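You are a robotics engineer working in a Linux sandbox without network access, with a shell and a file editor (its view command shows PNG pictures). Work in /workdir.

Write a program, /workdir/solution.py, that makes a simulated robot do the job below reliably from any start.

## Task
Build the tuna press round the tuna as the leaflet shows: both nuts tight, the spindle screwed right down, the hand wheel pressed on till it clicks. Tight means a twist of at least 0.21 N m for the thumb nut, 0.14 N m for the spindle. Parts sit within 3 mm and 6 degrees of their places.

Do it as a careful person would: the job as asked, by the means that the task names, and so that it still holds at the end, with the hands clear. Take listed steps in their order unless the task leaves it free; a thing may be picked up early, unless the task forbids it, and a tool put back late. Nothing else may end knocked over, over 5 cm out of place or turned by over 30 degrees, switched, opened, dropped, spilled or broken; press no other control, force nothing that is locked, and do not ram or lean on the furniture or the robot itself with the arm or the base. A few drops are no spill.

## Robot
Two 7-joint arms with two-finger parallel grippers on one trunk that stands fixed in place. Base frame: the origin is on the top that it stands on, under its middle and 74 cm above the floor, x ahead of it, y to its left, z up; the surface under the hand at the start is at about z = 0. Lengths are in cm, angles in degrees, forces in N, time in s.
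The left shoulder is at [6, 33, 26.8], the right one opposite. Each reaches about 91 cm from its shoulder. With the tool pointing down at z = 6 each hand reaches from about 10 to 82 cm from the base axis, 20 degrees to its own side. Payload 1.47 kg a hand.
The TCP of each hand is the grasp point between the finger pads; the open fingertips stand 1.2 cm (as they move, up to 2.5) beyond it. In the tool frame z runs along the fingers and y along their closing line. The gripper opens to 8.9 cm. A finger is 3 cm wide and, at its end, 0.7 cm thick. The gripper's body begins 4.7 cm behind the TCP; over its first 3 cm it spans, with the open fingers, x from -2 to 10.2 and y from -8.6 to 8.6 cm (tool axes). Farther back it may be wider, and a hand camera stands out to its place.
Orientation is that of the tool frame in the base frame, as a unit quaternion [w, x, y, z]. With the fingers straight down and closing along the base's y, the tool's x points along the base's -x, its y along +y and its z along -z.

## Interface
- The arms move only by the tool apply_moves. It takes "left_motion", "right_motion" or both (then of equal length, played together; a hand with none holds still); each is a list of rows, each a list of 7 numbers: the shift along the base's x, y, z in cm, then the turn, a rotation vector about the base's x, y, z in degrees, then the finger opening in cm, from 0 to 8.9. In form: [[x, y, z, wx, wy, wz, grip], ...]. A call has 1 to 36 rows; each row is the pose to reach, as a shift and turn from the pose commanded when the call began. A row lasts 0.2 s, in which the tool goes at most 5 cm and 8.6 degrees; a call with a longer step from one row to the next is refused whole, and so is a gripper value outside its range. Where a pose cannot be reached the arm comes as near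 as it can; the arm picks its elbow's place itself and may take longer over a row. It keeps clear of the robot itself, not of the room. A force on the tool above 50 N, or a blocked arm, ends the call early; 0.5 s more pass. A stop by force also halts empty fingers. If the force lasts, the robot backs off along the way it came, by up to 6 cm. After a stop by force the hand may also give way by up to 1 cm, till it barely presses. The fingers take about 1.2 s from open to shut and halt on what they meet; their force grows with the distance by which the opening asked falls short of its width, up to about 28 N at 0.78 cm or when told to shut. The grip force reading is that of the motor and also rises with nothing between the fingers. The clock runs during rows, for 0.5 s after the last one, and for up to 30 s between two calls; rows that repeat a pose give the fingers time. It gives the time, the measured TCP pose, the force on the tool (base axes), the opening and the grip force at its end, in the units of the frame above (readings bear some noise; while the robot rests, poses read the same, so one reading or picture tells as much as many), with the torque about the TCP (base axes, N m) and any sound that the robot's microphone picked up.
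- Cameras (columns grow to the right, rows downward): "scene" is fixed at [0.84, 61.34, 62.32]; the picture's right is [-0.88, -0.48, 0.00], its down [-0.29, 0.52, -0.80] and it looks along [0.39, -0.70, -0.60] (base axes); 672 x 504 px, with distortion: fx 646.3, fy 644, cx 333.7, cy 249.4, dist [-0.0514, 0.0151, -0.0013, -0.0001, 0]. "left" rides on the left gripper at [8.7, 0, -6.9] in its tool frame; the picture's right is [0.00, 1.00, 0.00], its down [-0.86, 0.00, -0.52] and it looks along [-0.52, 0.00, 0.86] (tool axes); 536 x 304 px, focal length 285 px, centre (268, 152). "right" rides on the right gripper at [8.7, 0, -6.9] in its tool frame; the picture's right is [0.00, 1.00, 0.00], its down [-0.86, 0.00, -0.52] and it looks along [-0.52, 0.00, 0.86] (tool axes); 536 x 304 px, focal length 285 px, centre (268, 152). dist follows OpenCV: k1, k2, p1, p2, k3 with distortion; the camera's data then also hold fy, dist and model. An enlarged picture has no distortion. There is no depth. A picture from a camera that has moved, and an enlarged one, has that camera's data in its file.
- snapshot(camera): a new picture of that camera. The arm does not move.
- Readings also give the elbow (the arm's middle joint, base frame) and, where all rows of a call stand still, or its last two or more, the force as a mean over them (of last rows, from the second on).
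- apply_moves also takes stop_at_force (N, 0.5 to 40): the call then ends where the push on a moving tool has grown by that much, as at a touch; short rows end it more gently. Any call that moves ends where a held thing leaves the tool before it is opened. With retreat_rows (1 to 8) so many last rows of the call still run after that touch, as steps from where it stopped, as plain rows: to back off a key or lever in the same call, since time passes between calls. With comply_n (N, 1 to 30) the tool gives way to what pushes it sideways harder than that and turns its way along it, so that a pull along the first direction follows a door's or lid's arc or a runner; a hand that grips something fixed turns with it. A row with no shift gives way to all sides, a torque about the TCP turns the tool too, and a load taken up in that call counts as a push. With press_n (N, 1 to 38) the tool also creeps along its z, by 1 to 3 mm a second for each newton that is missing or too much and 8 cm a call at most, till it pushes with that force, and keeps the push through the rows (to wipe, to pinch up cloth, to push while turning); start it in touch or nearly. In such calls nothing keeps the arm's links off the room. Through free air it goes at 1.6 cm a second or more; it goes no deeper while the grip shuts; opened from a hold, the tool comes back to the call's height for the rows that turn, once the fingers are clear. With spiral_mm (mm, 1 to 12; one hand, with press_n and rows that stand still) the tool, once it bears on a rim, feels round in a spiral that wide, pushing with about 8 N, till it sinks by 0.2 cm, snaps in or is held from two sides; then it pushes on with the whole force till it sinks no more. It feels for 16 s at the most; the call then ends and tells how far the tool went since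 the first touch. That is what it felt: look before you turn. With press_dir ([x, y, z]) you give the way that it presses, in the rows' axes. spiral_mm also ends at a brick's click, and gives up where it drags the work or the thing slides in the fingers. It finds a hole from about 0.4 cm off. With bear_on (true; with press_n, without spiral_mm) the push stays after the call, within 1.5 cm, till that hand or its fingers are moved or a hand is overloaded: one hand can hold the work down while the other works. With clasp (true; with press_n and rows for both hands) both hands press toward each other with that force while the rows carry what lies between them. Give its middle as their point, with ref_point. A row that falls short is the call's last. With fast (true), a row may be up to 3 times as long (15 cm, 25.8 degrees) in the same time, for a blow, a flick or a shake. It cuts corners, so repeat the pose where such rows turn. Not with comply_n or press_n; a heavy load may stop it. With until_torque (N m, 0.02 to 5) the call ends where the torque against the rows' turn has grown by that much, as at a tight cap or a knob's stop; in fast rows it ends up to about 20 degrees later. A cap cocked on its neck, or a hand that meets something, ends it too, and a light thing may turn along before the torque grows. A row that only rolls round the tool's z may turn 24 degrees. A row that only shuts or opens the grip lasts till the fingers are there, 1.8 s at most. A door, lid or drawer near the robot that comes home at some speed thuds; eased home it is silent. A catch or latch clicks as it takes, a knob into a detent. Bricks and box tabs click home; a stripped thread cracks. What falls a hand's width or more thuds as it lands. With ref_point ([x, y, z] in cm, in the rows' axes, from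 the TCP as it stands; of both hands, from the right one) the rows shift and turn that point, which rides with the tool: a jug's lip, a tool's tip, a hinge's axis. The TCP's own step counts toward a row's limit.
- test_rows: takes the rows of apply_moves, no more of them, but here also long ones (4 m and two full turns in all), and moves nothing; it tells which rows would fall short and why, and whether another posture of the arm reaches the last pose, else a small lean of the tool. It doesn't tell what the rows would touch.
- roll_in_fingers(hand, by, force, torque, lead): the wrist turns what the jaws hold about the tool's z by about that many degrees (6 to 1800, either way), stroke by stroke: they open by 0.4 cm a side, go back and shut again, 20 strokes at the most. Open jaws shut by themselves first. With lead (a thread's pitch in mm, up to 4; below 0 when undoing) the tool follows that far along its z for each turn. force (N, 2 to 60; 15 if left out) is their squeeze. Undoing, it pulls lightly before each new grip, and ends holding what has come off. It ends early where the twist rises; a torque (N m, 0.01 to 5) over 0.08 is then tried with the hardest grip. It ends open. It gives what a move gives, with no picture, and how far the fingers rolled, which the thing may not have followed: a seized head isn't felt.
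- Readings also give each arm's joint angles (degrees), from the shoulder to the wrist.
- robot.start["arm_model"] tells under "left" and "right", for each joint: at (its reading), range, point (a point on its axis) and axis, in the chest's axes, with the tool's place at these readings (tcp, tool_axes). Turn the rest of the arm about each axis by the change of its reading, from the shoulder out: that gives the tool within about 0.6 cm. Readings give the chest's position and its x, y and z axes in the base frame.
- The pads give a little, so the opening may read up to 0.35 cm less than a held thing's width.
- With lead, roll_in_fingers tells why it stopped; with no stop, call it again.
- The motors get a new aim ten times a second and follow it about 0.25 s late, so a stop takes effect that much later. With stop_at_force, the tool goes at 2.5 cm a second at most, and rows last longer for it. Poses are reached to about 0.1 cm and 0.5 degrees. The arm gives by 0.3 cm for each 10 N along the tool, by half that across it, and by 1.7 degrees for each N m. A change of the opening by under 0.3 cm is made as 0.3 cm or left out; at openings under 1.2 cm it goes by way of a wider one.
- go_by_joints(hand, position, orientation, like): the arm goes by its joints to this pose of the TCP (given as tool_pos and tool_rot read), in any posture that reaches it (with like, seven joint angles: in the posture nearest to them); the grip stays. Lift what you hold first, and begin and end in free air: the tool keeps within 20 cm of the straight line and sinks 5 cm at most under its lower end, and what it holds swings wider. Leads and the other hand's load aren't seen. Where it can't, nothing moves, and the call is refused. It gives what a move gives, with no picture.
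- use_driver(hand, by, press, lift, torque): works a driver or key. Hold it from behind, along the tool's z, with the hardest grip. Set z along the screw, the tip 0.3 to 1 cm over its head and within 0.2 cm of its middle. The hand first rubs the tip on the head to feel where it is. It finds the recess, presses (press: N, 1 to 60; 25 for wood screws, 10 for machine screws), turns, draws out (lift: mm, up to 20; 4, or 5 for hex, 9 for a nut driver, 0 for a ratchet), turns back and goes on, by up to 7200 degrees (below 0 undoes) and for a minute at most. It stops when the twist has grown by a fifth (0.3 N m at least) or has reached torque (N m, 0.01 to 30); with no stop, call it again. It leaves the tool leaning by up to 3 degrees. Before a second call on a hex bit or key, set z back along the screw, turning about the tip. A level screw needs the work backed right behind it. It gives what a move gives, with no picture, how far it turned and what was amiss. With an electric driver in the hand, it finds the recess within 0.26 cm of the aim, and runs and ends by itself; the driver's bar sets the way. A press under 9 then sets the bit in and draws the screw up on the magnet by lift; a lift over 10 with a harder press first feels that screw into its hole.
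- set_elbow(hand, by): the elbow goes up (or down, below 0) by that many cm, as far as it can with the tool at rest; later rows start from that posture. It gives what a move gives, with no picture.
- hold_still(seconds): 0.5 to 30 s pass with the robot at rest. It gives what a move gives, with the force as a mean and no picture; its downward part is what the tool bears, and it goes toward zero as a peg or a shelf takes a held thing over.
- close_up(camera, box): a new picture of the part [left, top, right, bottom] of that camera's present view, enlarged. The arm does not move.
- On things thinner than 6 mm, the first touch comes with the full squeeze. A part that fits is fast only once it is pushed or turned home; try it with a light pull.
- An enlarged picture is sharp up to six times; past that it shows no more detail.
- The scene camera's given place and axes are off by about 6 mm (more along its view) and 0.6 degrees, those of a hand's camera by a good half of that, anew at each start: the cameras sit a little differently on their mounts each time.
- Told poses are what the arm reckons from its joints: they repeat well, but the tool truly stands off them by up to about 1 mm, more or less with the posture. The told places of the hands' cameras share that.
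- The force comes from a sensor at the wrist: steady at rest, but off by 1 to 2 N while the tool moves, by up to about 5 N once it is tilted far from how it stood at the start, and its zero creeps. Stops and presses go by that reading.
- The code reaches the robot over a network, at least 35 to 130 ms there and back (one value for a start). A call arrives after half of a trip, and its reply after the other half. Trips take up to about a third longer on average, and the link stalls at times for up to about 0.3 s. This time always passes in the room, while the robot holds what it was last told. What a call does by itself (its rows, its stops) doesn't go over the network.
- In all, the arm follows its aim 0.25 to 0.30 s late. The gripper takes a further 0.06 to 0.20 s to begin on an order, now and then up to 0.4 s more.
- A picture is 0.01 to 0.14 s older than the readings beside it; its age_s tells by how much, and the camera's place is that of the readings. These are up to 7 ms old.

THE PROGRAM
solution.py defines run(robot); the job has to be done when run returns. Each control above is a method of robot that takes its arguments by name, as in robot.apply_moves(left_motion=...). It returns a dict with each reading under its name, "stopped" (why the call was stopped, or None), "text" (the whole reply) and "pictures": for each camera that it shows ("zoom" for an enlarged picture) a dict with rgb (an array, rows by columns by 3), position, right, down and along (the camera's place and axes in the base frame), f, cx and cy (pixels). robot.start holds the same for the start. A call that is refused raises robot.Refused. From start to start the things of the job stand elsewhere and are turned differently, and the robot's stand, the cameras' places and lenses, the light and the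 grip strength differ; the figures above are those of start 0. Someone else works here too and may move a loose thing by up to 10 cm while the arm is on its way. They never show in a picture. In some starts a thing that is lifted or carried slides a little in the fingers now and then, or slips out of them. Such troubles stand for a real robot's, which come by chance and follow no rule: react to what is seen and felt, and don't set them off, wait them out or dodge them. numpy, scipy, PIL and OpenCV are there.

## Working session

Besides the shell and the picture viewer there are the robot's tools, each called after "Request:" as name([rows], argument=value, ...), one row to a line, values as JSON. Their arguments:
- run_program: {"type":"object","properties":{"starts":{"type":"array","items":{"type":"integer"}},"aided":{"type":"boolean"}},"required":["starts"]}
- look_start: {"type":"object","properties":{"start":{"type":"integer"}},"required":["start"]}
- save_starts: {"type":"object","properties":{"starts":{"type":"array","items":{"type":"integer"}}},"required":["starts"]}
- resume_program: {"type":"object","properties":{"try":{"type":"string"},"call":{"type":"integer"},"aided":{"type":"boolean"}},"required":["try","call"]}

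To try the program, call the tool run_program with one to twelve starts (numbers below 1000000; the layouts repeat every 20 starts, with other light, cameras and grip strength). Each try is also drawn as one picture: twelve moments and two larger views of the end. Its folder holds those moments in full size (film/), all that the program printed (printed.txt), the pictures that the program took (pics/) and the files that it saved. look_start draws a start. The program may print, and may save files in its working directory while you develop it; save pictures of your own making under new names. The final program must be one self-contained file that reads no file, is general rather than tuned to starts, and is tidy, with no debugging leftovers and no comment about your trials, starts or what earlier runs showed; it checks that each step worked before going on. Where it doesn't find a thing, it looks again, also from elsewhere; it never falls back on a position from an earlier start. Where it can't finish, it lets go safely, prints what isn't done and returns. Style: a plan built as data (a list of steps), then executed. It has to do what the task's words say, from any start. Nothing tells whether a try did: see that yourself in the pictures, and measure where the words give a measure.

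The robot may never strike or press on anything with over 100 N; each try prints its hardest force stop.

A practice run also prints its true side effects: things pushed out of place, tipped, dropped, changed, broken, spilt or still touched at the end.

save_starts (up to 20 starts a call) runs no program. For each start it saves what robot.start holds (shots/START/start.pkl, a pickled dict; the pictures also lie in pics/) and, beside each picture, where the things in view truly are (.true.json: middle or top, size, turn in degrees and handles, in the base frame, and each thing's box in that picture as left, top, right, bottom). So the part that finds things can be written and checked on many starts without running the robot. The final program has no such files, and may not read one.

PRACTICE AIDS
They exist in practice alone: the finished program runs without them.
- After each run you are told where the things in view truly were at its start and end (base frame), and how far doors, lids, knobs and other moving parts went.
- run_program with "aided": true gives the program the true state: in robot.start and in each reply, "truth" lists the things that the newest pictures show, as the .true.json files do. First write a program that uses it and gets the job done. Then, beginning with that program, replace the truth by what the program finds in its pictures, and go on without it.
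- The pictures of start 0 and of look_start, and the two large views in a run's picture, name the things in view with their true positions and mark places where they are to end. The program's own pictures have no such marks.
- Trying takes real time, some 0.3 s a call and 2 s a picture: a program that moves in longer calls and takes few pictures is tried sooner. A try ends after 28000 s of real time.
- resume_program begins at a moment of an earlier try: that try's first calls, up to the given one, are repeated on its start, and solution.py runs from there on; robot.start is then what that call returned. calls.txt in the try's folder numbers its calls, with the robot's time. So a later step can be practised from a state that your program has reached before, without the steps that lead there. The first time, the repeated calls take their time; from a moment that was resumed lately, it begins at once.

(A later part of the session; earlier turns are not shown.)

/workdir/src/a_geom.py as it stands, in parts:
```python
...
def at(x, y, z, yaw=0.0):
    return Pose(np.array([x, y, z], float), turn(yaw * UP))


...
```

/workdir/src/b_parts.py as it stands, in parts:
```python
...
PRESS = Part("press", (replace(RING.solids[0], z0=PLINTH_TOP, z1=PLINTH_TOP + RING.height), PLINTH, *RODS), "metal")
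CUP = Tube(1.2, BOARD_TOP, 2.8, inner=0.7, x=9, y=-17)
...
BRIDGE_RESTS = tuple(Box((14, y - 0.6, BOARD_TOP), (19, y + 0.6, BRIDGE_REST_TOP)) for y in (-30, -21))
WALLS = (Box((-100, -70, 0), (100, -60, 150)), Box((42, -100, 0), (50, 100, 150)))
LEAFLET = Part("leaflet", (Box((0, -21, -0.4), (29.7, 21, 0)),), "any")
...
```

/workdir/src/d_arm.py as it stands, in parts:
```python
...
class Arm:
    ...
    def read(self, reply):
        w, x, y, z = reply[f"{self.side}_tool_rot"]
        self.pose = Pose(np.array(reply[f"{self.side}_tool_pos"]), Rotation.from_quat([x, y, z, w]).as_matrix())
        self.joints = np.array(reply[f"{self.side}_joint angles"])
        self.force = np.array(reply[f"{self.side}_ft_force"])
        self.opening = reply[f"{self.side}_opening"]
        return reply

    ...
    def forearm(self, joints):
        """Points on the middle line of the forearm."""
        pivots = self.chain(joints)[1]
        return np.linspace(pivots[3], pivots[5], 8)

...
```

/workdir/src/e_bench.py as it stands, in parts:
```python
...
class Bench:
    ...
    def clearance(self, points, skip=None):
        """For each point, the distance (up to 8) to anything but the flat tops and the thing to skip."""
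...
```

```bash
cd /workdir && cat src/e_bench.py src/f_grips.py
```

```text
# ---------------------------------------------------------------------------- what is where

@dataclass(eq=False)
class Thing:
    part: Part
    pose: Pose = None       # None while it is not known
    seat: Pose = None       # where it sits in the press's frame, once it is built in
    doubts: list = field(default_factory=list)  # poses at which a close look did not find it

    @property
    def middle(self):
        return self.pose.to_world(self.part.middle)


def low_point(part, rot):
    """How far the part reaches below its middle when it is turned by rot."""
    lean = np.radians(angle_between(rot[:, 2], UP))
    return max(s.outer * np.sin(lean) + (part.height / 2 - z) * np.cos(lean)
               for s in part.solids if isinstance(s, Tube) for z in (0 if s is part.solids[0] else s.z0, s.z1)) \
        if lean > 0.01 else part.height / 2


class Bench:
    """The press, its board and the loose things round it."""

    def __init__(self, press, arms):
        self.press = press
        self.posts = tuple(Tube(8, 0, 34, x=arm.pivots[0][0], y=arm.pivots[0][1]) for arm in arms)
        self.leaflet = press @ LEAFLET_STAND
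        self.things = []

    def off(self, box, places):
        """How far the places lie outside the outline of a box of the press's frame."""
        return box.distance(self.press.to_local(places) * [1, 1, 0] + box.high[2] * UP - 1e-3 * UP)

    def ground(self, places):
        return np.select([self.off(PLINTH, places) <= 0, self.off(BOARD, places) <= 0], [PLINTH_TOP, BOARD_TOP], 0.0)

    def others(self, skip=None):
        return [thing for thing in self.things if thing.pose and thing is not skip]

    def screens(self, thing):
        """What may hide the thing from a camera."""
        near = [other for other in self.others(thing) if np.linalg.norm(other.middle - thing.middle) < 16]
        return [(RODS + PRESS.solids[:1], self.press)] + [(other.part.solids, other.pose) for other in near]

    def clearance(self, points, skip=None):
        """For each point, the distance (up to 8) to anything but the flat tops and the thing to skip."""
        fixed = [((*PRESS.solids, CUP, *BRIDGE_RESTS, *WALLS), self.press), (self.posts, at(0, 0, 0)),
                 (LEAFLET.solids, self.leaflet)]
        middle = (points.min(0) + points.max(0)) / 2
        reach = np.linalg.norm(points.max(0) - middle) + 8
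        least = np.full(len(points), 8.0)
        for solids, where in fixed + [(thing.part.solids, thing.pose) for thing in self.others(skip)]:
            near = [solid for solid in solids if solid.distance(where.to_local(middle)) < reach]
            if near:
                least = np.minimum(least, distance(near, where.to_local(points)))
        return least

    def headroom(self, points):
        return distance((TABLE, BOARD), self.press.to_local(points)).min()

    def free_spots(self, thing):
        """A few roomy places on the board, not far from the thing."""
        places = grid(self.press.pos, 36, 2.0) + BOARD_TOP * UP
        inside = [self.off(BOARD, places + 5 * heading(side)) <= 0 for side in range(0, 360, 90)]
        places = places[np.all(inside, axis=0)]
        merit = self.clearance(places + UP, thing) - 0.08 * np.linalg.norm(places - thing.middle, axis=1)
        merit -= np.maximum(20 - distance(self.posts, places + UP), 0)
        spots = []
        for _ in range(3):
            spots.append(places[np.argmax(merit)])
            merit[np.linalg.norm(places - spots[-1], axis=1) < 8] = -np.inf
        return spots

    def attitudes(self, part, places, fallen):
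        """The ways in which the part may rest: how likely, a rotation, and where its middle can then be."""
        ground, off_board = self.ground(places), self.off(BOARD, places)
        if part is BRIDGE:
            on_rests = np.linalg.norm(places - self.press.to_world([16.5, -25.5, 0]), axis=1) < 2
            ground = np.where(on_rests, BRIDGE_REST_TOP, ground)
        spins = np.arange(0, part.repeat, 6 if fallen or part is not BRIDGE else 180) if part.repeat else [0]
        rots = [(1.0, self.press.rot @ turn((90 + spin) * UP)) for spin in spins]
        if part is SPINDLE or fallen and part.waist:
            yaws = range(0, 180, 6) if part is SPACER else range(0, 360, 20)
            rots += [(1.0 if part.height > 2 * part.radius else 0.8, swing(UP, heading(yaw))) for yaw in yaws]
        if part is NUT or fallen and part in (BLOCK, WHEEL):
            rots += [(1.0 if part is NUT else 0.85, turn([180, 0, 0]) @ turn(spin * UP)) for spin in spins]
        for odds, rot in rots:
            yield odds, rot, places + (ground + low_point(part, rot))[:, None] * UP
        if part is SLEEVE or fallen and part.radius > 2:
            for side in range(0, 360, 90):
                out = self.press.rot @ heading(side)
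                beside = (off_board > 0) & (self.off(BOARD, places - 4 * out) <= 0)
                for lean in (15, 22):
                    rot = turn(lean * np.cross(UP, out))
                    yield 1.0, rot, places[beside] + low_point(part, rot) * UP

    def sighting(self, thing, views, fallen=False):
        """The best score and pose for the thing in the views, where nothing else is known to be."""
        part = thing.part
        known = [(LEAFLET.solids, self.leaflet), (RODS, self.press)] + [(other.part.solids, other.pose) for other in self.others(thing)]
        for view in views:
            view.blank(known)
        places = grid(self.press.pos, 60, 0.25)
        middles = places + (self.ground(places) + min(part.height, 4 * part.radius) / 2)[:, None] * UP
        places = places[np.any([view.promise(part, middles) for view in views], axis=0)]
        behind = self.leaflet.to_local(places + part.height / 2 * UP)
        free = (behind[:, 2] > 1) | (np.abs(behind[:, 1]) > 21 + part.height / 2)
        free &= distance(self.posts, places + UP) > 0
        free &= (self.off(PLINTH, places) > part.radius / 2) | fallen & (self.off(PLINTH, places) <= 0)
        free &= (part in (SPINDLE, NUT)) | (np.linalg.norm(self.press.to_local(places) - [CUP.x, CUP.y, 0], axis=1) > CUP.outer)
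        best = 0.0, None
        for odds, rot, middles in self.attitudes(part, places[free], fallen):
            if len(middles):
                scores = odds * pooled([view.scan(part, rot, middles, 0.25) for view in views])
                for doubt in thing.doubts:
                    if angle_between(doubt.axis, rot[:, 2]) < 45:
                        scores *= np.where(np.linalg.norm(middles - doubt.to_world(part.middle), axis=1) < 1.5, 0.8, 1.0)
                if scores.max() > best[0]:
                    best = scores.max(), Pose(middles[np.argmax(scores)] - rot @ part.middle, rot)
        return best

    def place_leaflet(self, views):
        shifts = np.arange(-10, 10.1, 0.25)[:, None] * self.press.rot[:, 1]
        self.leaflet = best_match(views, LEAFLET, [self.press @ LEAFLET_STAND], shifts, 0.2)[1]


# ---------------------------------------------------------------------------- choosing a grip

TOPPLED = 35.0      # a thing that leans by more than this has to be stood up first
FOREARM = 6.5       # radius


@dataclass(frozen=True)
class Hold:
    tool: Pose          # in the frame of the part
    width: float
    margin: float       # by how much the fingers are wider as they come
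    tilt: float = 0.0
    penalty: float = 0.0


@dataclass(frozen=True)
class Grip:
    arm: Arm
    hold: Hold
    turned: np.ndarray  # about how the tool is turned where it lets go
    spot: np.ndarray    # where it sets the part down


def holds_from_above(part, tilts=(0, 12, -12, 24, -24)):
    spins = (0, 180) if part is BRIDGE else np.arange(22.5, 360, 45 if part is WHEEL else 15)
    for tilt, spin in product(tilts, spins):
        rot = pointing_down(spin, tilt)
        contact = (part.tips + 0.6 + np.sin(np.radians(abs(tilt)))) * UP
        yield Hold(Pose(contact - (fingertips(part.width) - 0.6) * rot[:, 2], rot), part.width, 2.4, tilt, abs(tilt) / 12)


def slanted_holds(thing):
    """Holds for a quarter turn, with the part's waist near the tips and more or less near a corner."""
    part, pose, holds = thing.part, thing.pose, []
    for (k, tilt), (aside, deep) in product(enumerate((50, 58, 42, -35, -42)), ((0.5, 0.75), (0.9, 0.6), (1.2, 0.3), (-0.6, 0.6), (-1.1, 0.6))):
        for yaw in range(0, 360, 30) if pose.lean > 150 else [bearing(-tilt * pose.axis)]:
            rot = pointing_down(yaw, tilt)
            tool = Pose(pose.to_world(part.waist * UP) - rot @ [-aside * np.sign(tilt), 0, fingertips(part.width) - deep], rot)
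            holds.append(Hold(pose.inverse() @ tool, part.width, 1.6, tilt, 0.3 * k + abs(aside) - deep + 0.25))
    return sorted(holds, key=lambda hold: hold.penalty)


def level_holds(thing):
    """Holds for moving a lying part as it is: across it at several places, or by its ends."""
    part, pose = thing.part, thing.pose
    places = [(part.height / 2, aside, part.height, 90) for aside in (0, 1, -1) if part.height < 7]
    for z in np.arange(0.25, part.height + 0.8, 1.05):
        widest = max((s for s in part.solids if s.z0 - 1.8 < z < s.z1 + 1.8), key=lambda s: s.outer)
        if min(widest.z1, z + 1.5) - max(widest.z0, z - 1.5) > 0.65:
            places.append((z, 0, 2 * widest.outer, 0))
    holds = []
    for (z, aside, width, across), back, margin in product(places, (0, 180), (1.6, 0.9)):
        rot = pointing_down(bearing(pose.axis) + across + back)
        tool = Pose(pose.to_world(z * UP) + rot @ [aside, 0, 0.7 - fingertips(width)], rot)
        penalty = 0.15 * abs(z - part.height / 2) + across / 300 + abs(aside) / 2 + 1.6 - margin
        holds.append(Hold(pose.inverse() @ tool, width, margin, 0.0, penalty))
    return sorted(holds, key=lambda hold: hold.penalty)


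def setting_down(part, held, turned, spot):
    """The tool's pose, turned about so, that rests the held part squarely on the spot."""
    axis = turned @ held.axis
    upright = axis[2] > 0.7
    turned = swing(axis, UP if upright else axis * [1, 1, 0]) @ turned
    return Pose(spot + (part.waist if upright else part.radius) * UP - turned @ held.to_world(part.waist * UP), turned)


class Planner:
    """Chooses an arm and a hold with which a thing can be both taken and set down."""

    def __init__(self, bench, arms):
        self.bench, self.arms = bench, arms
        self.failed = []    # grips to avoid from now on

    def room(self, pose, hold, margin, skip, back):
        """How clear the hand stays on its way along back to the pose."""
        if self.bench.headroom(pose.to_world(hand_skin(hold.width))) < 0.12:
            return -1.0
        hand = pose.to_world(hand_skin(round(min(hold.width + margin, WIDE_OPEN), 1)))
        return min(self.bench.clearance(hand + far * back, skip).min() for far in (0, 3, 7))

    def reach(self, arm, pose):
        """The joint angles for the pose, if the arm gets there freely and can leave it upward."""
        joints = arm.posture(pose)
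        if joints is None or arm.posture(pose.shifted(12 * UP)) is None:
            return None
        return joints if self.bench.clearance(arm.forearm(joints)).min() > FOREARM + 1 else None

    def choose(self, thing, holds, puts, skip):
        """The best grip, or None. puts(arm, hold) lists the ways to set down: cost, turn and spot."""
        best, least = None, np.inf
        for hold in holds:
            if hold.penalty + 0.6 > least:
                break
            take = thing.pose @ hold.tool
            room = self.room(take, hold, hold.margin, skip, -take.axis)
            for arm in self.arms if room > 0.1 else ():
                joints = self.reach(arm, take)
                if joints is None:
                    continue
                cost = hold.penalty + max(1.5 - room, 2.6 - 4 * room, 0) + 0.012 * abs(joints[3] - 135) + 0.001 * abs(joints[6])
                cost += sum(grip.arm is arm and angle_between(grip.hold.tool.rot[:, 0], hold.tool.rot[:, 0]) < 40 for grip in self.failed)
                for extra, turned, spot in puts(arm, hold):
                    put = setting_down(thing.part, hold.tool.inverse(), turned, spot)
                    there = self.reach(arm, put) if cost + extra + 0.1 < least else None
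                    if there is not None:
                        total = cost + extra + 0.003 * abs(there[3] - 135) + 0.001 * np.abs(there - joints)[4:].sum()
                        room_there = self.room(put, hold, 1.0, skip, UP) if total < least else -1.0
                        total += max(1.5 - 3 * room_there, 0)
                        if room_there > 0.1 and total < least:
                            best, least = Grip(arm, hold, turned, spot), total
        return best

    def for_building_in(self, thing, seat, screwed):
        def puts(arm, hold):
            yaws = (90, -90) if thing.part is BRIDGE else (*arm.yaws, *np.add(arm.yaws, 90))
            return [(0.4 * (k > 1), arm.press.rot @ pointing_down(yaw, hold.tilt), arm.press.to_world(seat)) for k, yaw in enumerate(yaws)]

        holds = holds_from_above(thing.part, (0,)) if screwed else holds_from_above(thing.part)
        return self.choose(thing, holds, puts, thing)

    def for_shifting(self, thing):
        """Takes a standing thing to a free spot."""
        def puts(arm, hold):
            return [(0.0, pointing_down(yaw, hold.tilt), spot) for spot in spots for yaw in (0, 90, -90)]

        spots = self.bench.free_spots(thing)
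        return self.choose(thing, holds_from_above(thing.part), puts, thing)

    def for_turning(self, thing, skip):
        """A quarter turn toward upright. The spindle goes into its holder, which also serves as a stand."""
        def puts(arm, hold):
            tilt = hold.tilt - 90 * np.sign(hold.tilt)
            return [(cost, pointing_down(yaw, tilt), spot) for cost, spot in spots for yaw in range(0, 360, 30)]

        holder = self.bench.press.to_world([CUP.x, CUP.y, CUP.z1])
        spots = [(0.0, spot) for spot in self.bench.free_spots(skip)[:2]]
        if thing.part is SPINDLE:
            spots = [(0.0, holder - (CUP.z1 - CUP.z0) * UP)]
        elif thing.part is NUT and self.bench.clearance(holder[None] + 2 * UP, skip)[0] > 2:
            spots = [(0.0, holder)]
        return self.choose(thing, slanted_holds(thing), puts, skip)

    def for_freeing(self, thing):
        """Takes a lying thing to where there is room to turn it."""
        for spot, by in product(self.bench.free_spots(thing), (0, 45, -45, 90, -90, 135, -135, 180)):
            rot = turn(by * UP) @ thing.pose.rot
            there = Thing(thing.part, Pose(spot + thing.part.radius * UP - thing.part.waist * rot[:, 2], rot))
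            if self.for_turning(there, thing):
                grip = self.choose(thing, level_holds(thing), lambda arm, hold: [(0.0, rot @ hold.tool.rot, spot)], thing)
                if grip:
                    return grip
        return None
```

```bash
cd /workdir && cat src/g_job.py; cat dev/logger.py dev/lib.py dev/lg.py dev/build.sh dev/t16.py dev/t19.py
```

```text
# ---------------------------------------------------------------------------- the plan

@dataclass(frozen=True)
class Step:
    """Builds in one part. Heights are those of its foot, in the frame of the press."""
    part: Part
    meets: float            # where it may first touch
    rests: float            # where it comes to rest by its own weight
    y: float = 0.0
    over: Part = None       # the part with which it is lined up, if not the press itself
    soft: bool = False      # it may touch the tuna
    home: float = 0.0       # where it ends, if it is screwed or pressed on from there
    lead: float = 0.0       # mm a turn
    torque: float = 0.0     # N m, with a margin over what counts as tight


PLAN = [
    Step(DISH, meets=4.75, rests=4.2),
    Step(BLOCK, meets=6.2, rests=4.6, over=DISH),
    Step(TUNA, meets=6.7, rests=6.7, over=BLOCK, soft=True),
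    Step(SLEEVE, meets=9.7, rests=4.6, over=BLOCK, soft=True),
    Step(PLUNGER, meets=10.95, rests=9.7, over=SLEEVE, soft=True),
    Step(SPACER, meets=ROD_TOP, rests=PLINTH_TOP, y=ROD_OFFSET),
    Step(SPACER, meets=ROD_TOP, rests=PLINTH_TOP, y=-ROD_OFFSET),
    Step(BRIDGE, meets=ROD_TOP, rests=13.5),
    Step(NUT, meets=ROD_TOP, rests=15.45, y=ROD_OFFSET, home=14.7, lead=1.25, torque=0.3),
    Step(NUT, meets=ROD_TOP, rests=15.45, y=-ROD_OFFSET, home=14.7, lead=1.25, torque=0.3),
    Step(SPINDLE, meets=15.3, rests=14.75, over=BRIDGE, home=13.2, lead=4.0, torque=0.2),
    Step(WHEEL, meets=18.0, rests=17.6, over=SPINDLE, home=16.75),
]

# Parts that are easy to tell come first, so that nothing else is looked for where they are.
SEARCH_ORDER = (BRIDGE, DISH, BLOCK, TUNA, SLEEVE, PLUNGER, WHEEL, NUT, SPACER, SPINDLE)
SURVEY_ROWS = (42, 29, 16, 3, -10, -23, -36)
ATTEMPTS = 7


# ---------------------------------------------------------------------------- doing it

def overhead(place, height):
    """The tool's pose that has the camera at that height over the place, looking nearly down."""
    rot = pointing_down(-90, 21)
    return Pose(place * [1, 1, 0] + height * UP - rot @ CAMERA.pos, rot)


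class Job:
    def __init__(self, robot):
        self.robot = robot
        self.left, self.right = self.arms = [Arm(robot, side) for side in ("left", "right")]
        self.bench = self.planner = None
        self.grip = None    # the one in use

    # ------------------------------------------------------------------------ getting about

    def travel(self, arm, goal):
        """Takes the hand to the goal from above, no higher over the things than it has to."""
        def raised(pose, floor):
            return pose.shifted(max(floor - pose.to_world(shape)[:, 2].min(), 0) * UP)

        shape = arm.shape()
        for floor in (12.5, 15, 17.5, 20, 23, 26, 29):
            start, end = raised(arm.aim, floor), raised(goal, floor)
            if start.pos[2] > arm.aim.pos[2] + 0.1:
                arm.go(start, step=2.5)
            joints = arm.posture(end)
            if joints is None:
                continue
            way = np.linspace(arm.joints, joints, 4 + int(np.abs(joints - arm.joints).max() / 5))
            if all(self.bench.clearance(arm.chain(q)[0].to_world(shape[::3]), arm.load).min() > 1.5 for q in way):
                arm.swing_to(end)
                if end.pos[2] > goal.pos[2] + 0.01:
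                    arm.go(goal, step=2.5)
                return
        raise Trouble(f"the {arm.side} hand finds no free way")

    def park(self, arm):
        if not arm.parked:
            place, yaw = (np.array([36.0, 40, 32]), 0) if arm is self.left else (np.array([46.0, -46, 36]), 0)
            self.travel(arm, Pose(place, pointing_down(yaw)))
            arm.parked = True

    def bring(self, arm, goal):
        self.park(self.right if arm is self.left else self.left)
        self.travel(arm, goal)

    # ------------------------------------------------------------------------ finding things

    def find_press(self):
        self.right.swing_to(Pose(np.array([46.0, -46, 36]), pointing_down(0)))
        self.right.parked = True
        for x, y in ((34, -12), (34, 12), (46, -4)):
            self.left.swing_to(overhead(np.array([x, y, 0.0]), 44))
            view = self.left.view([0, 0, *FRAME])
            places = grid([x, y + 8], 26, 0.25) + (PLINTH_TOP + RING.height / 2) * UP
            scores = pooled([view.scan(RING, np.eye(3), places, 0.25)])
            poses = [at(*places[np.argmax(scores), :2], 0, yaw) for yaw in range(-45, 46, 3)]
            score, press = best_match([view], PRESS, poses, grid([0, 0], 0.5, 0.25), 0.2)
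            print('press', scores.max(), score, press.pos, press.yaw)
            if scores.max() > 0.15 and score > 0.2:
                self.bench = Bench(press, self.arms)
                self.planner = Planner(self.bench, self.arms)
                return
        raise Trouble("the press is not to be seen")

    def calibrate(self, arm):
        """Looks at the press from all round to learn how the camera sits and where the press is."""
        press, views = self.bench.press, []
        one, other = arm.yaws
        for y, z, yaw in ((8, 22, one), (0, 24, one), (0, 9, one), (0, 9, other), (0, 24, other), (-8, 22, other)):
            self.bring(arm, press @ Pose(np.array([0.0, y, z]), pointing_down(yaw)))
            views.append(arm.view_of(press.to_world(PRESS.skin), 1.0))

        def pose_of(x):
            for view in views:
                view.correct(x[3:])
            return press @ at(x[0], x[1], 0, x[2])

        x = fit(views, PRESS, pose_of, 9, reaches=(0.8, 0.6, 0.4, 0.25, 0.15, 0.1), prior=0.5)
        arm.press, arm.mount = pose_of(x), x[3:]
        marble = np.median(sample(views[1].smooth, views[1].project(grid(press.pos, 3.5, 0.1) + PLINTH_TOP * UP)), axis=0)
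        arm.tint = marble / marble.mean()
        print('calib', arm.side, x, arm.press.pos, arm.press.yaw, score_at(views, PRESS, arm.press))
        if score_at(views, PRESS, arm.press) < 0.2:
            raise Trouble(f"the {arm.side} camera does not make out the press")

    def survey(self, rows, x=8):
        """Pictures from high over the board, one for each y of the press's frame."""
        views = []
        for y in rows:
            arm = self.left if y > -4 else self.right
            self.bring(arm, overhead(self.bench.press.to_world([x, y, 0]), 44))
            views.append(arm.view([86, 0, 450, 206]))
        return views

    def take_stock(self):
        self.find_press()
        self.calibrate(self.left)
        self.bench.press = self.left.press
        views = self.survey(SURVEY_ROWS[:4])
        self.calibrate(self.right)
        views += self.survey(SURVEY_ROWS[4:])
        self.bench.place_leaflet(views)
        for part in SEARCH_ORDER:
            for _ in range(sum(step.part is part for step in PLAN)):
                thing = Thing(part)
                self.spot(thing, views)
                self.bench.things.append(thing)

    def spot(self, thing, views, **where):
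        score, pose = self.bench.sighting(thing, views, **where)
        print('spot', thing.part.name, round(score, 2), pose and pose.to_world(thing.part.middle).round(1), pose and round(pose.lean))
        thing.pose = pose if score > FOUND else None
        return thing.pose is not None

    def search(self, thing, near):
        """Looks for a thing that is not where it was: first near there, then all over, then from elsewhere."""
        y = self.bench.press.to_local(near)[1]
        nearest = sorted(SURVEY_ROWS, key=lambda row: abs(row + 6 - y))
        views = self.survey(sorted(nearest[:3], reverse=bool(y < 0)))
        if self.spot(thing, views, near=near, reach=14, fallen=True):
            return
        views += self.survey(sorted(nearest[3:]))
        for x in (None, -6, 20):
            views = self.survey(SURVEY_ROWS, x) if x else views
            if self.spot(thing, views, fallen=True):
                return
        raise Trouble(f"the {thing.part.name} is not to be seen")

    def look_at(self, arm, thing, reach=1.2):
        """The thing's pose by a close look at where it is thought to be, or None if it is not there."""
        part, pose = thing.part, thing.pose
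        view = arm.view_of(pose.to_world(part.skin), reach + 0.5)
        view.screens += self.bench.screens(thing)
        lying, leaning = TOPPLED < pose.lean < 150, 5 < pose.lean <= TOPPLED

        def moved(pose, shift, by):
            middle, rot = pose.to_world(part.middle), turn(by)
            return Pose(middle + shift + rot @ (pose.pos - middle), rot @ pose.rot)

        spins = np.arange(-24, 25, 4) if lying or part is WHEEL else np.arange(-4, 5, 1) if part is BRIDGE else [0]
        poses = [moved(pose, 0, spin * UP) for spin in spins]
        if leaning:
            poses = [moved(pose, 0, [a, b, 0]) for a in (-8, -4, 0, 4, 8) for b in (-8, -4, 0, 4, 8)]
        score, pose = best_match([view], part, poses, grid([0, 0], reach, 0.1), 0.1)

        def pose_of(x):
            return moved(pose, [x[0], x[1], 0], 10 * x[2:] * [leaning, leaning, lying or part.repeat > 0])

        if score > FOUND and not (lying and part is SPINDLE):
            pose = pose_of(fit([view], part, pose_of, 5))
        print('look', part.name, round(score, 2), pose.to_world(part.middle).round(2), round(pose.lean, 1), round(pose.yaw, 1))
        return pose if score > FOUND else None

    def look_in_hand(self, arm):
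        """Finds how the held part now sits in the fingers."""
        part, held = arm.load.part, arm.held
        view = arm.view_of((arm.pose @ held).to_world(part.skin), 0.8)

        def moved(held, x):
            about, rot = np.array([0, 0, fingertips(arm.opening) - 1]), turn([0, 10 * x[2], 0])
            return Pose(about + [x[0], 0, x[1]] + rot @ (held.pos - about), rot @ held.rot)

        shifts = np.array([[x, 0, z] for x in np.arange(-0.6, 0.61, 0.1) for z in np.arange(-0.3, 1.6, 0.1)])
        poses = [arm.pose @ moved(held, [0, 0, pitch]) for pitch in np.arange(-1.2, 1.3, 0.4)]
        score, pose = best_match([view], part, poses, shifts @ arm.pose.rot.T, 0.06)
        rough = arm.pose.inverse() @ pose
        fine = moved(rough, fit([view], part, lambda x: arm.pose @ moved(rough, x), 3, reaches=(0.15, 0.1, 0.06)))
        near = fit([view], part, lambda x: arm.pose @ moved(held, [x[0], 0, 0]), 1, reaches=(0.15, 0.1, 0.06))
        print('in hand', part.name, round(score, 2), round(score_at([view], part, arm.pose @ held), 2), (fine.pos - held.pos).round(2), rotvec(fine.rot @ held.rot.T).round(1), near.round(2))
        if score < 0.15:
            raise Slipped(f"the {part.name} is not in the fingers")
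        if np.linalg.norm(fine.pos - held.pos) > 0.25:
            arm.held = fine

    # ------------------------------------------------------------------------ handling

    def fetch(self, thing, choose):
        """Takes the thing with the grip that choose() gives, once a close look has confirmed it."""
        part = thing.part
        for _ in range(3):
            self.grip = grip = choose()
            if grip is None:
                raise Trouble(f"neither hand gets at the {part.name}")
            arm, hold, before = grip.arm, grip.hold, thing.pose
            take = before @ hold.tool
            over = np.max(before.to_world(part.skin)[:, 2]) + 3 - take.to_world(hand_skin(WIDE_OPEN))[:, 2].min()
            self.bring(arm, take.shifted(over * take.axis / take.axis[2]))
            arm.go(grip=hold.width + hold.margin)
            thing.pose = self.look_at(arm, thing)
            if thing.pose is None:
                raise Trouble(f"the {part.name} is not where it was")
            take = thing.pose @ hold.tool
            if self.planner.room(take, hold.width + hold.margin, thing, -take.axis) > 0.05:
                break
        else:
            raise Trouble(f"there is no room to take the {part.name}")
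        arm.go(take.shifted((over - 2) * take.axis / take.axis[2]))
        arm.go(take, step=0.4, stop_at_force=4)
        arm.settle(take)
        arm.go(grip=hold.width - part.squeeze)
        arm.wait()
        print('gripped', part.name, arm.side, hold.tilt, arm.opening, arm.force)
        if not -0.8 < arm.opening - hold.width < 0.3:
            raise Trouble(f"the fingers did not get the {part.name}")
        off = arm.pose.inverse() @ thing.pose
        arm.load, arm.held = thing, off.shifted(hold.tool.inverse().pos * [0, 1, 0] - off.pos * [0, 1, 0])
        self.look_in_hand(arm)
        arm.go(arm.aim.shifted(2 * UP), step=0.7)
        return grip

    def lower(self, grip, spot, meets, soft=False):
        """Brings the held part over the spot and lowers it till it rests there; it may touch meets cm higher."""
        arm, part = grip.arm, grip.arm.load.part

        def goal():
            pose = setting_down(part, arm.held, grip.turned, spot)
            if part is BRIDGE:
                skew = wrap(2 * ((pose @ arm.held).yaw - arm.press.yaw - 90)) / 2
                pose = setting_down(part, arm.held, turn(-skew * UP) @ pose.rot, spot)
            return pose

        self.bring(arm, goal().shifted((meets + 2) * UP))
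        self.look_in_hand(arm)
        arm.settle(goal().shifted((meets + 0.4) * UP))
        arm.wait()
        free, floor = arm.force, goal().pos[2]
        for attempt in range(14):
            gap = arm.pose.pos[2] - floor
            reply = arm.move(arm.aim.shifted(-(gap + (0.1 if soft else 0.3)) * UP), step=0.06 if soft else 0.15, stop_at_force=2.5)
            gap = arm.pose.pos[2] - floor
            print('  lower', round(gap, 2), (arm.force - free).round(1), (arm.pose.pos - goal().pos).round(2), bool(reply['stopped']))
            if gap < 0.15:
                return
            arm.move(arm.aim.shifted(-(0.06 if soft else 0.15) * UP), rest=3)
            push = arm.force - free
            print('  push', round(arm.pose.pos[2] - floor, 2), push.round(1))
            if np.hypot(*push[:2]) > 0.5:
                arm.move(arm.aim.shifted(0.12 * UP + (0.015 * push + 0.03 * unit(push * [1, 1, 0])) * [1, 1, 0]))
            elif push[2] > 1.5:
                if gap < 0.3:
                    return
                arm.move(arm.aim.shifted(0.3 * UP))
                arm.move(arm.aim.shifted(0.07 * np.sqrt(attempt + 1) * 1.8 * heading(137.5 * attempt)))
        raise Trouble(f"the {part.name} does not go down")

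    def let_go(self, arm, width):
        """Opens the fingers and lifts the hand clear."""
        thing, arm.load = arm.load, None
        arm.go(grip=width + 1.0)
        arm.go(arm.aim.shifted(6.5 * UP), step=1.5)

    def stand_up(self, thing):
        grip = self.fetch(thing, lambda: self.planner.for_turning(thing, thing) or self.planner.for_freeing(thing))
        arm, spot, in_holder = grip.arm, grip.spot, thing.part is SPINDLE and grip.hold.tilt
        self.lower(grip, spot, CUP.z1 - CUP.z0 if in_holder else 0.0)
        thing.pose = arm.pose @ arm.held
        self.let_go(arm, grip.hold.width)

    def screw(self, arm, step):
        start = arm.pose.pos[2]
        for _ in range(5):
            reply = arm.read(self.robot.roll_in_fingers(hand=arm.side, by=720, force=15, torque=step.torque, lead=step.lead))
            arm.aim, arm.grip = arm.pose, arm.opening
            print('  roll', round(start - arm.pose.pos[2], 2), reply['stopped'], [l for l in reply['text'].split('\n') if not l.startswith(('left_', 'right_', 'chest', 'time'))])
            if 'torque asked' in reply['text']:
                return
        raise Trouble(f"the {step.part.name} does not come tight")

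    def press_on(self, arm, thing, step):
        top = thing.pose.to_world(step.part.height * UP)
        arm.go(grip=0)
        arm.go(Pose(top + (fingertips(0) + 0.6) * UP, arm.aim.rot))
        arm.move(arm.aim.shifted(-2 * UP), step=0.2, stop_at_force=3)
        heard = None
        for force in (8, 16, 24, 30, 34, 38):
            reply = arm.move(press_n=force, rest=8)
            print('  press', force, arm.pose.pos.round(2), arm.force, reply.get('heard'), reply['stopped'])
            heard = reply.get('heard')
            if heard or reply['stopped']:
                break
        arm.move(arm.aim.shifted(7 * UP), step=1.5, rest=2)
        arm.aim = arm.pose
        arm.go(grip=6)
        if not heard:
            raise Trouble("the hand wheel does not click")

    def build_in(self, step, thing):
        if thing.pose is None:
            self.search(thing, thing.last)
        for _ in range(4):
            if thing.pose.lean > TOPPLED:
                self.stand_up(thing)
        base = next((other.seat.pos for other in self.bench.things if other.part is step.over), [0, step.y, 0])
        seat = np.array([base[0], base[1], step.rests])
        grip = self.fetch(thing, lambda: self.planner.for_building_in(thing, seat))
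        arm = grip.arm
        self.lower(grip, grip.spot, step.meets - step.rests, step.soft)
        thing.pose = arm.pose @ arm.held
        if step.lead:
            self.screw(arm, step)
        self.let_go(arm, grip.hold.width)
        if step.home and not step.lead:
            self.press_on(arm, thing, step)
        thing.pose = Pose(arm.press.to_world([*seat[:2], step.home or step.rests]), turn(thing.pose.yaw * UP))
        thing.pose = self.look_at(arm, thing, 0.6)
        if thing.pose is None:
            raise Trouble(f"the {step.part.name} is not in its place")
        thing.seat = arm.press.inverse() @ thing.pose
        print('SEAT', step.part.name, thing.seat.pos.round(2))

    def carry_out(self, step):
        thing = next(thing for thing in self.bench.things if thing.part is step.part and thing.seat is None)
        for _ in range(3):
            thing.last = thing.middle if thing.pose else getattr(thing, 'last', self.bench.press.pos)
            try:
                return self.build_in(step, thing)
            except Trouble as trouble:
                print('TROUBLE', trouble)
                arm = self.grip.arm
                if isinstance(trouble, Slipped):
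                    thing.last, thing.pose, arm.load = arm.pose.pos * [1, 1, 0], None, None
                    arm.go(grip=WIDE_OPEN)
                elif arm.load or thing.pose:
                    raise
        raise Trouble('gave up')


def run(robot):
    job = Job(robot)
    try:
        job.take_stock()
        for step in PLAN:
            job.carry_out(step)
        for arm in job.arms:
            job.park(arm)
        print('DONE')
    except Trouble as trouble:
        print('FAILED', trouble)


class _Log:
    """dev only: records every call"""
    def __init__(s, robot):
        import pickle
        s._r = robot; s.Refused = robot.Refused; s.log = []; s.start = robot.start
        if 'arm_model' not in s.start:
            st = dict(robot.hold_still(seconds=0.5)); st['arm_model'] = pickle.load(open('/workdir/shots/0/start.pkl', 'rb'))['arm_model']; s.start = st
        s.log.append(('start', {}, s.start)); s.tag = ''
    def __getattr__(s, name):
        f = getattr(s._r, name)
        def call(**kw):
            r = f(**kw)
            s.log.append((name, dict(kw, tag=s.tag), r))
            odd = [l[:160] for l in r.get('text', '').split('\n') if any(w in l for w in ('leant', 'hardest', 'blocked', 'heard', 'left the tool', 'short', 'overload'))]
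            if odd and name != 'test_rows': print('  !!', len(s.log) - 1, name, odd)
            return r
        return call
    def save(s):
        import pickle
        pickle.dump(s.log, open('log.pkl', 'wb'))
_run = run
def run(robot):
    import time
    t = time.time(); lg = _Log(robot)
    try: _run(lg)
    finally: lg.save(); print('real s', round(time.time() - t), 'calls', len(lg.log))
import sys; sys.path.insert(0,'/workdir/dev')
import glob as _g
def note(*a): pass
for _f in sorted(_g.glob('/workdir/src/*.py')): exec(compile(open(_f).read(),_f,'exec'))
from lg import *
np.set_printoptions(suppress=True,linewidth=200,precision=2)
NAMES={'drip dish':DISH,'drain block':BLOCK,'cake of tuna':TUNA,'perforated sleeve':SLEEVE,'plunger':PLUNGER,'bridge bar':BRIDGE,'spacer tube':SPACER,'thumb nut':NUT,'spindle':SPINDLE,'hand wheel':WHEEL}
def draw(view,items,scale=1,screens=()):
    im=cv2.resize(np.clip(view.image,0,255).astype(np.uint8),None,fx=scale,fy=scale,interpolation=cv2.INTER_CUBIC)
    for part,pose in items:
        p,t,w=view.outline(part,pose)
        for (u,v),k in zip((view.project(pose.to_world(p))+.5)*scale-.5,w):
            if abs(u)<5000 and abs(v)<5000: cv2.circle(im,(int(round(u)),int(round(v))),1,(0,255,0) if k>=.9 else (255,0,255),-1)
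    return im
def all_truth(l):
    T=[]
    for _,_,r in l:
        for t in r.get('truth') or []:
            if not any(u['name']==t['name'] and np.linalg.norm(np.subtract(u['centre'],t['centre']))<1 for u in T): T.append(t)
    return T
def scene(s,_D={}):
    if not _D: _D.update(pickle.load(open('/workdir/dev/survey.pkl','rb')))
    d=_D[s]
    class Rb: start=d['start']
    mk=lambda p:View(p,d['mount'][p['side']],d['tint'][p['side']])
    return Bench(at(*d['C'],0),[Arm(Rb,'left'),Arm(Rb,'right')]),[mk(p) for p in d['survey']],d['T'],[mk(p) for p in d['spindle']]
import pickle, numpy as np, glob
from PIL import Image
def load(run): return pickle.load(open(f'/workdir/runs/{run}/log.pkl','rb'))
def pics(log,tag=None):
    out=[]; last={}
    for i,(n,kw,r) in enumerate(log):
        if n in('close_up','snapshot') and (tag is None or kw.get('tag','').startswith(tag)):
            p=dict(list(r['pictures'].values())[0]); p['side']=kw['camera']; p['truth']=r.get('truth'); p['i']=i; p['tag']=kw.get('tag'); p['state']=last; out.append(p)
        if 'left_tool_pos' in r: last=r
    return out
def mont(ims,cols,path='/tmp/m.png',scale=1):
    ims=[Image.fromarray(np.ascontiguousarray(i)) for i in ims]
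    if scale!=1: ims=[i.resize((int(i.width*scale),int(i.height*scale)),Image.LANCZOS) for i in ims]
    w=max(i.width for i in ims);h=max(i.height for i in ims)
    W=Image.new('RGB',(w*cols,h*((len(ims)+cols-1)//cols)))
    for j,i in enumerate(ims): W.paste(i,((j%cols)*w,(j//cols)*h))
    W.save(path)
#!/bin/bash
# build.sh [extra dev files...]
cd /workdir; cat src/*.py "$@" > solution.py; python3 -m py_compile solution.py
from lib import *
import time,sys
B=pickle.load(open('bear.pkl','rb'))
ORDER=[(DISH,0,4.2),(BLOCK,0,4.6),(TUNA,0,6.7),(SLEEVE,0,4.6),(PLUNGER,0,9.7),(SPACER,8,4.2),(SPACER,-8,4.2),(BRIDGE,0,13.5),(NUT,8,14.7),(NUT,-8,14.7),(SPINDLE,0,13.2),(WHEEL,0,16.75)]
def true_things(b,T,s):
    for t in T:
        if t['name'] in NAMES:
            part=NAMES[t['name']]; c=np.array(t['centre'])
            rot=turn((90 if part is BRIDGE else 0)*UP) if t['tilt']<5 else swing(UP,heading(B[s])) if t['tilt']==90 else turn([180,0,0]) if t['tilt']>170 else turn([0,t['tilt'],0])
            b.things.append(Thing(part,Pose(c-rot@part.middle,rot)))
def desc(pl,th,g):
    take=th.pose@g.hold.tool; put=setting_down(th.part,g.hold.tool.inverse(),g.turned,g.spot)
    tl=lambda p:np.degrees(np.arcsin(p.rot[2,0]))
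    r1=pl.room(take,g.hold,g.hold.margin,th,-take.axis); r2=pl.room(put,g.hold,1,th,UP)
    return f"{th.part.name.split()[-1][:5]}:{g.arm.side[0].upper()}"+(f"t{tl(take):.0f}" if abs(tl(take))>1 else '')+(f"[{r1:.1f}]" if r1<1 else '')+(f">{r2:.1f}" if r2<.5 else '')
if __name__=='__main__':
  for s in range(int(sys.argv[1]),20,2):
    b,vs,T,_=scene(s); b.place_leaflet(vs); true_things(b,T,s)
    class Rb: start=pickle.load(open('survey.pkl','rb'))[s]['start']
    arms=[Arm(Rb,'left'),Arm(Rb,'right')]
    for a in arms: a.press=b.press
    pl=Planner(b,arms); o=[]; t0=time.time()
    for part,y,z in ORDER:
        th=[t for t in b.things if t.part is part and t.seat is None][0]
        try:
            while th.pose.lean>TOPPLED:
                g=pl.for_turning(th,th) or pl.for_freeing(th); o.append('*'+desc(pl,th,g)+(f'w{g.hold.width:.1f}@{b.press.to_local(g.spot)[:2].round()}' if not g.hold.tilt else '')); th.pose=setting_down(part,g.hold.tool.inverse(),g.turned,g.spot)@g.hold.tool.inverse()
                if len(o)>18: break
            g=pl.for_building_in(th,[0,y,z],part in(NUT,SPINDLE))
            if not g:
                g=pl.for_shifting(th); o.append('*'+desc(pl,th,g)+f'@{b.press.to_local(g.spot)[:2].round()}'); th.pose=setting_down(part,g.hold.tool.inverse(),g.turned,g.spot)@g.hold.tool.inverse()
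                g=pl.for_building_in(th,[0,y,z],part in(NUT,SPINDLE))
            o.append(desc(pl,th,g))
        except AttributeError as e: o.append('FAIL '+part.name)
        th.seat=at(0,y,z,90); th.pose=b.press@th.seat
    print(s,' '.join(x for x in o if x[0] in '*F' or 't' in x.split(':')[1] or '[' in x),f'{time.time()-t0:.0f}s',flush=True)
from lib import *
import sys
l=load(sys.argv[1]); sd=sys.argv[2]; prev=None
for i in range(int(sys.argv[3]),int(sys.argv[4])):
    n,kw,r=l[i]
    if f'{sd}_tool_pos' not in r: continue
    p=np.array(r[f'{sd}_tool_pos']); m=kw.get(f'{sd}_motion')
    print(i,n[:6],r['time_s'],p,'cmd',np.round(m[-1][:3],2) if m else kw.get('position') and np.round(kw['position'],2),len(m) if m else '','got',None if prev is None else (p-prev).round(2),'F',r[f'{sd}_ft_force'],r[f'{sd}_opening'],(r['stopped'] or '')[:110]); prev=p
```

```bash
cd /workdir && python3 - <<'E'
import re
p='src/e_bench.py'; s=open(p).read()
s=s.replace('''    def clearance(self, points, skip=None):
        """For each point, the distance (up to 8) to anything but the flat tops and the thing to skip."""
        fixed = [((*PRESS.solids, CUP, *BRIDGE_RESTS, *WALLS), self.press), (self.posts, at(0, 0, 0)),
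                 (LEAFLET.solids, self.leaflet)]''','''    def clearance(self, points, skip=None, posts=True):
        """For each point, the distance (up to 8) to anything but the flat tops and the thing to skip."""
        fixed = [((*PRESS.solids, CUP, *BRIDGE_RESTS, *WALLS), self.press), (LEAFLET.solids, self.leaflet),
                 (self.posts if posts else (), at(0, 0, 0))]''')
open(p,'w').write(s)
p='src/f_grips.py'; s=open(p).read()
s=s.replace("self.bench.clearance(arm.forearm(joints)).min()","self.bench.clearance(arm.forearm(joints), posts=False).min()")
open(p,'w').write(s)
E
cd dev; export OMP_NUM_THREADS=1; (python3 t16.py 0 > /tmp/a0.txt 2>&1 &) ; python3 t16.py 1 > /tmp/a1.txt 2>&1; sleep 15; cat /tmp/a0.txt /tmp/a1.txt
```

```text
0 *spind:Rt50[0.6] 2s
2 sleev:Lt-11 *spind:R[0.2]w4.8@[  6. -26.] *spind:Rt-35 2s
4 *spind:Lw2.9@[  6. -26.] *spind:Rt50 2s
6 sleev:Lt-16 *nut:Rt-12@[  8. -34.] *spind:R[0.7]w1.0@[ 14. -10.] *spind:Lt-35[0.4] 3s
8  1s
10 *spind:Rt50[0.1] 1s
12 plung:Rt-24 *spind:Rw1.2@[  6. -26.] *spind:Rt-35 3s
14 *nut:Rt50 *nut:Rt50[0.7] *spind:Rt50 2s
16 *spind:Rt50 2s
18 *spind:Rt-35[0.6] 2s
1 sleev:Lt-18 *nut:Rt-12@[  2. -34.] 3s
3 sleev:Lt-20 plung:Rt-12 *nut:Lt-12[0.9]@[14.  2.] *spind:Lt42 3s
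5  2s
7 sleev:Lt16 *nut:Rt-12@[  2. -34.] *spind:Rt-35 2s
9 *nut:Rt-12@[  2. -32.] *nut:Rt-12@[  2. -34.] *spind:R[0.7]w2.9@[  6. -26.] *spind:Rt50 4s
11 block:L[0.3]>0.5 *nut:Rt-12@[  4. -34.] *spind:Rt50[0.3] 2s
13 *spind:L[0.7]w2.9@[  6. -26.] *spind:Lt42 3s
15 plung:Lt-12[0.8] *spind:Lw4.8@[  6. -26.] *spind:Lt42 3s
17 plung:Rt-12 *spind:Rw4.8@[  6. -26.] *spind:Rt-35 2s
19 plung:L[0.9] *nut:Rt-12@[  8. -34.] *spind:Rt50 2s
```

```bash
cd /workdir/dev; ls ../runs | tail -8; cat ../runs/015_start1/printed.txt | head -60
```

```text
013_start17
013_start18
013_start19
014_start14
015_start0
015_start1
015_start5
015_start8
press 0.399015873670578 0.6583153009414673 [31.25 -7.75  0.  ] 0.0
calib left [-0.26295011 -0.16647351 -0.05610016  0.04527977 -0.17714065  0.19892548
 -0.00889049  0.17095404  0.0772678 ] [30.98704989 -7.91647351  0.        ] -0.05610015804468703 0.6982462204569462
calib right [ 0.07159063 -0.07461622  0.19932486  0.10138037 -0.00122909 -0.02215193
 -0.35160409 -0.02901559 -0.00255715] [31.05856743 -7.99115979  0.        ] 0.1432247008808041 0.6796280640372871
spot bridge 0.69 [ 47.5 -33.4   3.3] 0
spot drip dish 0.73 [35.  12.1  2.2] 0
spot drain block 0.52 [35.5 22.3  2.2] 0
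spot tuna 0.66 [47.2  9.3  2.7] 0
spot sleeve 0.64 [52.2 21.1  4.1] 22
spot plunger 0.75 [ 27.5 -26.9   2.9] 0
spot hand wheel 0.7 [ 45.5 -16.9   2. ] 0
spot thumb nut 0.6 [ 26.2 -34.9   2. ] 0
spot thumb nut 0.58 [ 26.  -41.2   2. ] 0
spot spacer 0.56 [ 40.  -33.2   5.9] 0
spot spacer 0.55 [ 40.  -38.9   5.9] 0
spot spindle 0.67 [ 40.  -24.9   3.6] 0
look drip dish 0.66 [35.   12.08  2.2 ] 0.0 89.9
gripped drip dish right 0 1.58 [ 0.3 -0.1  0.3]
in hand drip dish 0.57 0.58 [-0.08 -0.    0.01] [ 0.  -0.2 -0. ] [-0.05]
in hand drip dish 0.64 0.63 [ 0.06  0.   -0.01] [ 0.   0.1 -0. ] [0.04]
  lower -0.02 [-0.2  0.1  1.2] [ 0.   -0.02 -0.02] True
look drip dish 0.67 [31.09 -8.06  5.2 ] 0.0 -67.0
SEAT drip dish [ 0.03 -0.07  4.2 ]
look drain block 0.64 [35.64 22.26  2.25] 0.0 89.9
gripped drain block left 0 5.28 [ 0.1 -0.6 -0.4]
in hand drain block 0.64 0.61 [ 0.09  0.   -0.09] [ 0.  -0.1 -0. ] [0.02]
in hand drain block 0.54 0.54 [ 0.06  0.   -0.05] [-0.  -0.6  0. ] [-0.01]
  lower 1.24 [-0.3  0.1 -0.2] [-0.02 -0.09  1.24] True
  push 1.14 [-0.2  0.1 -0.1]
  lower 0.01 [-0.1  0.1  0.3] [-0.02 -0.12  0.01] True
look drain block 0.69 [31.02 -8.12  5.65] 0.0 67.3
SEAT drain block [ 0.03 -0.21  4.6 ]
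look tuna 0.34 [47.19  9.31  2.7 ] 0.0 89.9
gripped tuna left 0 4.39 [-0.2 -0.6  0.1]
in hand tuna 0.04 0.0 [-0.12  0.    1.47] [ -0.  -10.3  -0. ] [-0.12]
TROUBLE the tuna is not in the fingers
spot tuna 0.66 [47.2  9.3  2.7] 0
look tuna 0.41 [47.22  9.31  2.7 ] 0.0 89.9
gripped tuna left 0 4.46 [ 0.4 -0.8  0.6]
in hand tuna 0.05 0.01 [ 0.4 -0.   1.6] [-0.  -3.9  0. ] [-0.16]
TROUBLE the tuna is not in the fingers
spot tuna 0.65 [47.2  9.4  2.7] 0
look tuna 0.42 [47.25  9.3   2.7 ] 0.0 89.9
gripped tuna left 0 4.39 [ 0.  -0.7  1.1]
in hand tuna 0.05 0.01 [0.02 0.   1.47] [-0.  -8.7  0. ] [-0.14]
TROUBLE the tuna is not in the fingers
FAILED gave up
real s 373 calls 198
```

```bash
cd /workdir/dev; python3 t19.py 015_start1 left 78 125 | cut -c1-190
```

```text
78 apply_ 119.3 [36.05 39.95 31.99] cmd None  got None F [-0.1, -0.5, -0.5] 8.88 
79 apply_ 120.5 [36.05 39.95 31.99] cmd None  got [0. 0. 0.] F [0.0, -0.4, -0.4] 8.88 
80 apply_ 121.7 [36.05 39.95 31.99] cmd None  got [0. 0. 0.] F [0.1, -0.6, -0.5] 8.88 
81 apply_ 122.7 [36.05 39.95 31.99] cmd None  got [0. 0. 0.] F [0.0, -0.3, -0.5] 8.88 
82 apply_ 124.1 [36.05 39.95 31.99] cmd None  got [0. 0. 0.] F [0.1, -0.6, -0.5] 8.88 
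83 hold_s 125.2 [36.05 39.95 31.99] cmd None  got [0. 0. 0.] F [-0.2, -0.6, -0.6] 8.88 
84 hold_s 126.2 [36.05 39.95 31.99] cmd None  got [0. 0. 0.] F [0.0, -0.4, -0.4] 8.88 
86 apply_ 127.7 [36.05 39.95 31.98] cmd None  got [ 0.    0.   -0.01] F [0.0, -0.5, -0.5] 8.88 
87 apply_ 129.1 [36.05 39.95 31.98] cmd None  got [0. 0. 0.] F [0.0, -0.6, -0.4] 8.88 
88 apply_ 130.1 [36.05 39.95 31.99] cmd None  got [0.   0.   0.01] F [-0.2, -0.4, -0.6] 8.88 
89 apply_ 131.0 [36.05 39.95 31.99] cmd None  got [0. 0. 0.] F [-0.1, -0.5, -0.4] 8.88 
90 go_by_ 134.6 [36.05 39.95 31.99] cmd [31.03 -7.97 20.72]  got [0. 0. 0.] F [0.0, -0.5, -0.5] 8.88 
91 apply_ 136.2 [36.05 39.95 31.99] cmd None  got [0. 0. 0.] F [-0.4, -0.4, -0.4] 8.88 
92 hold_s 137.2 [36.05 39.95 31.98] cmd None  got [ 0.    0.   -0.01] F [0.0, -0.5, -0.3] 8.88 
94 apply_ 139.1 [36.05 39.95 31.98] cmd None  got [0. 0. 0.] F [-0.1, -0.4, -0.5] 8.88 
95 apply_ 140.1 [36.05 39.95 31.99] cmd None  got [0.   0.   0.01] F [0.0, -0.5, -0.6] 8.88 
96 hold_s 141.2 [36.05 39.95 31.99] cmd None  got [0. 0. 0.] F [0.0, -0.2, -0.6] 8.88 
97 apply_ 143.7 [36.05 39.95 31.99] cmd None  got [0. 0. 0.] F [0.0, -0.3, -0.7] 8.88 stopped in row 9 (right hand): the force on the tool changed by as much as was asked; the commanded pose
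98 apply_ 144.8 [36.05 39.95 31.98] cmd None  got [ 0.    0.   -0.01] F [-0.1, -0.4, -0.5] 8.88 
99 apply_ 146.5 [36.05 39.95 31.98] cmd None  got [0. 0. 0.] F [0.0, -0.5, -0.6] 8.88 
100 hold_s 147.5 [36.05 39.95 31.99] cmd None  got [0.   0.   0.01] F [-0.1, -0.7, -0.4] 8.88 
102 apply_ 148.8 [36.05 39.95 31.99] cmd None  got [0. 0. 0.] F [0.0, -0.3, -0.5] 8.88 
103 go_by_ 151.8 [36.05 39.94 31.98] cmd [ 46. -46.  36.]  got [ 0.   -0.01 -0.01] F [-0.1, -0.5, -0.5] 8.88 
104 go_by_ 155.0 [35.51 22.38 13.68] cmd [35.49 22.33 13.7 ]  got [ -0.54 -17.56 -18.3 ] F [0.1, -0.6, -0.4] 8.88 
105 apply_ 156.2 [35.51 22.33  7.5 ] cmd [ 0.   0.  -6.2] 3 got [ 0.   -0.05 -6.18] F [0.1, -0.6, -0.5] 8.88 
106 apply_ 157.3 [35.47 22.33  7.51] cmd [0. 0. 0.] 1 got [-0.04  0.    0.01] F [-0.1, -0.5, -0.6] 7.69 
107 hold_s 158.4 [35.47 22.33  7.52] cmd None  got [0.   0.   0.01] F [0.0, -0.6, -0.5] 7.69 
109 apply_ 159.3 [35.64 22.32  5.55] cmd [ 0.15 -0.07 -2.  ] 1 got [ 0.17 -0.01 -1.97] F [0.0, -0.5, -0.7] 7.69 
110 apply_ 160.7 [35.64 22.3   4.11] cmd [ 0.    0.   -1.39] 4 got [ 0.   -0.02 -1.44] F [-0.2, -0.6, -0.5] 7.69 
111 apply_ 161.9 [35.64 22.3   4.12] cmd [0. 0. 0.] 3 got [0.   0.   0.01] F [-0.3, -0.5, -0.5] 7.69 
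112 apply_ 162.9 [35.64 22.3   4.12] cmd [-0.   -0.04 -0.01] 2 got [0. 0. 0.] F [-0.2, -0.6, -0.7] 7.69 
113 apply_ 164.5 [35.68 22.21  4.11] cmd [0. 0. 0.] 1 got [ 0.04 -0.09 -0.01] F [-0.1, -0.4, -0.4] 5.28 
114 hold_s 165.6 [35.68 22.21  4.11] cmd None  got [0. 0. 0.] F [0.1, -0.6, -0.4] 5.28 
115 hold_s 166.6 [35.68 22.21  4.11] cmd None  got [0. 0. 0.] F [-0.2, -0.7, -0.2] 5.28 
117 apply_ 168.0 [35.62 22.22  6.18] cmd [0. 0. 2.] 3 got [-0.06  0.01  2.07] F [0.1, -0.9, -1.1] 5.28 
118 apply_ 170.2 [35.68 22.16 15.34] cmd [0.   0.   9.31] 4 got [ 0.06 -0.06  9.16] F [-0.1, -0.5, -1.2] 5.28 
119 apply_ 171.0 [35.6  22.25 17.81] cmd [0.  0.  2.5] 1 got [-0.08  0.09  2.47] F [-0.1, -0.5, -1.2] 5.28 
120 apply_ 171.8 [35.64 22.18 20.36] cmd [0.  0.  2.5] 1 got [ 0.04 -0.07  2.55] F [-0.1, -0.6, -1.2] 5.28 
121 go_by_ 174.1 [31.01 -8.02 20.41] cmd [31.   -8.02 20.41]  got [ -4.63 -30.2    0.05] F [-0.2, -0.4, -1.1] 5.28 
122 apply_ 175.5 [31.03 -8.   11.14] cmd [ 0.   0.  -9.3] 4 got [ 0.02  0.02 -9.27] F [0.1, -0.7, -1.1] 5.28 
123 hold_s 176.5 [31.02 -7.99 11.19] cmd None  got [-0.01  0.01  0.05] F [-0.1, -0.6, -1.1] 5.28 
```

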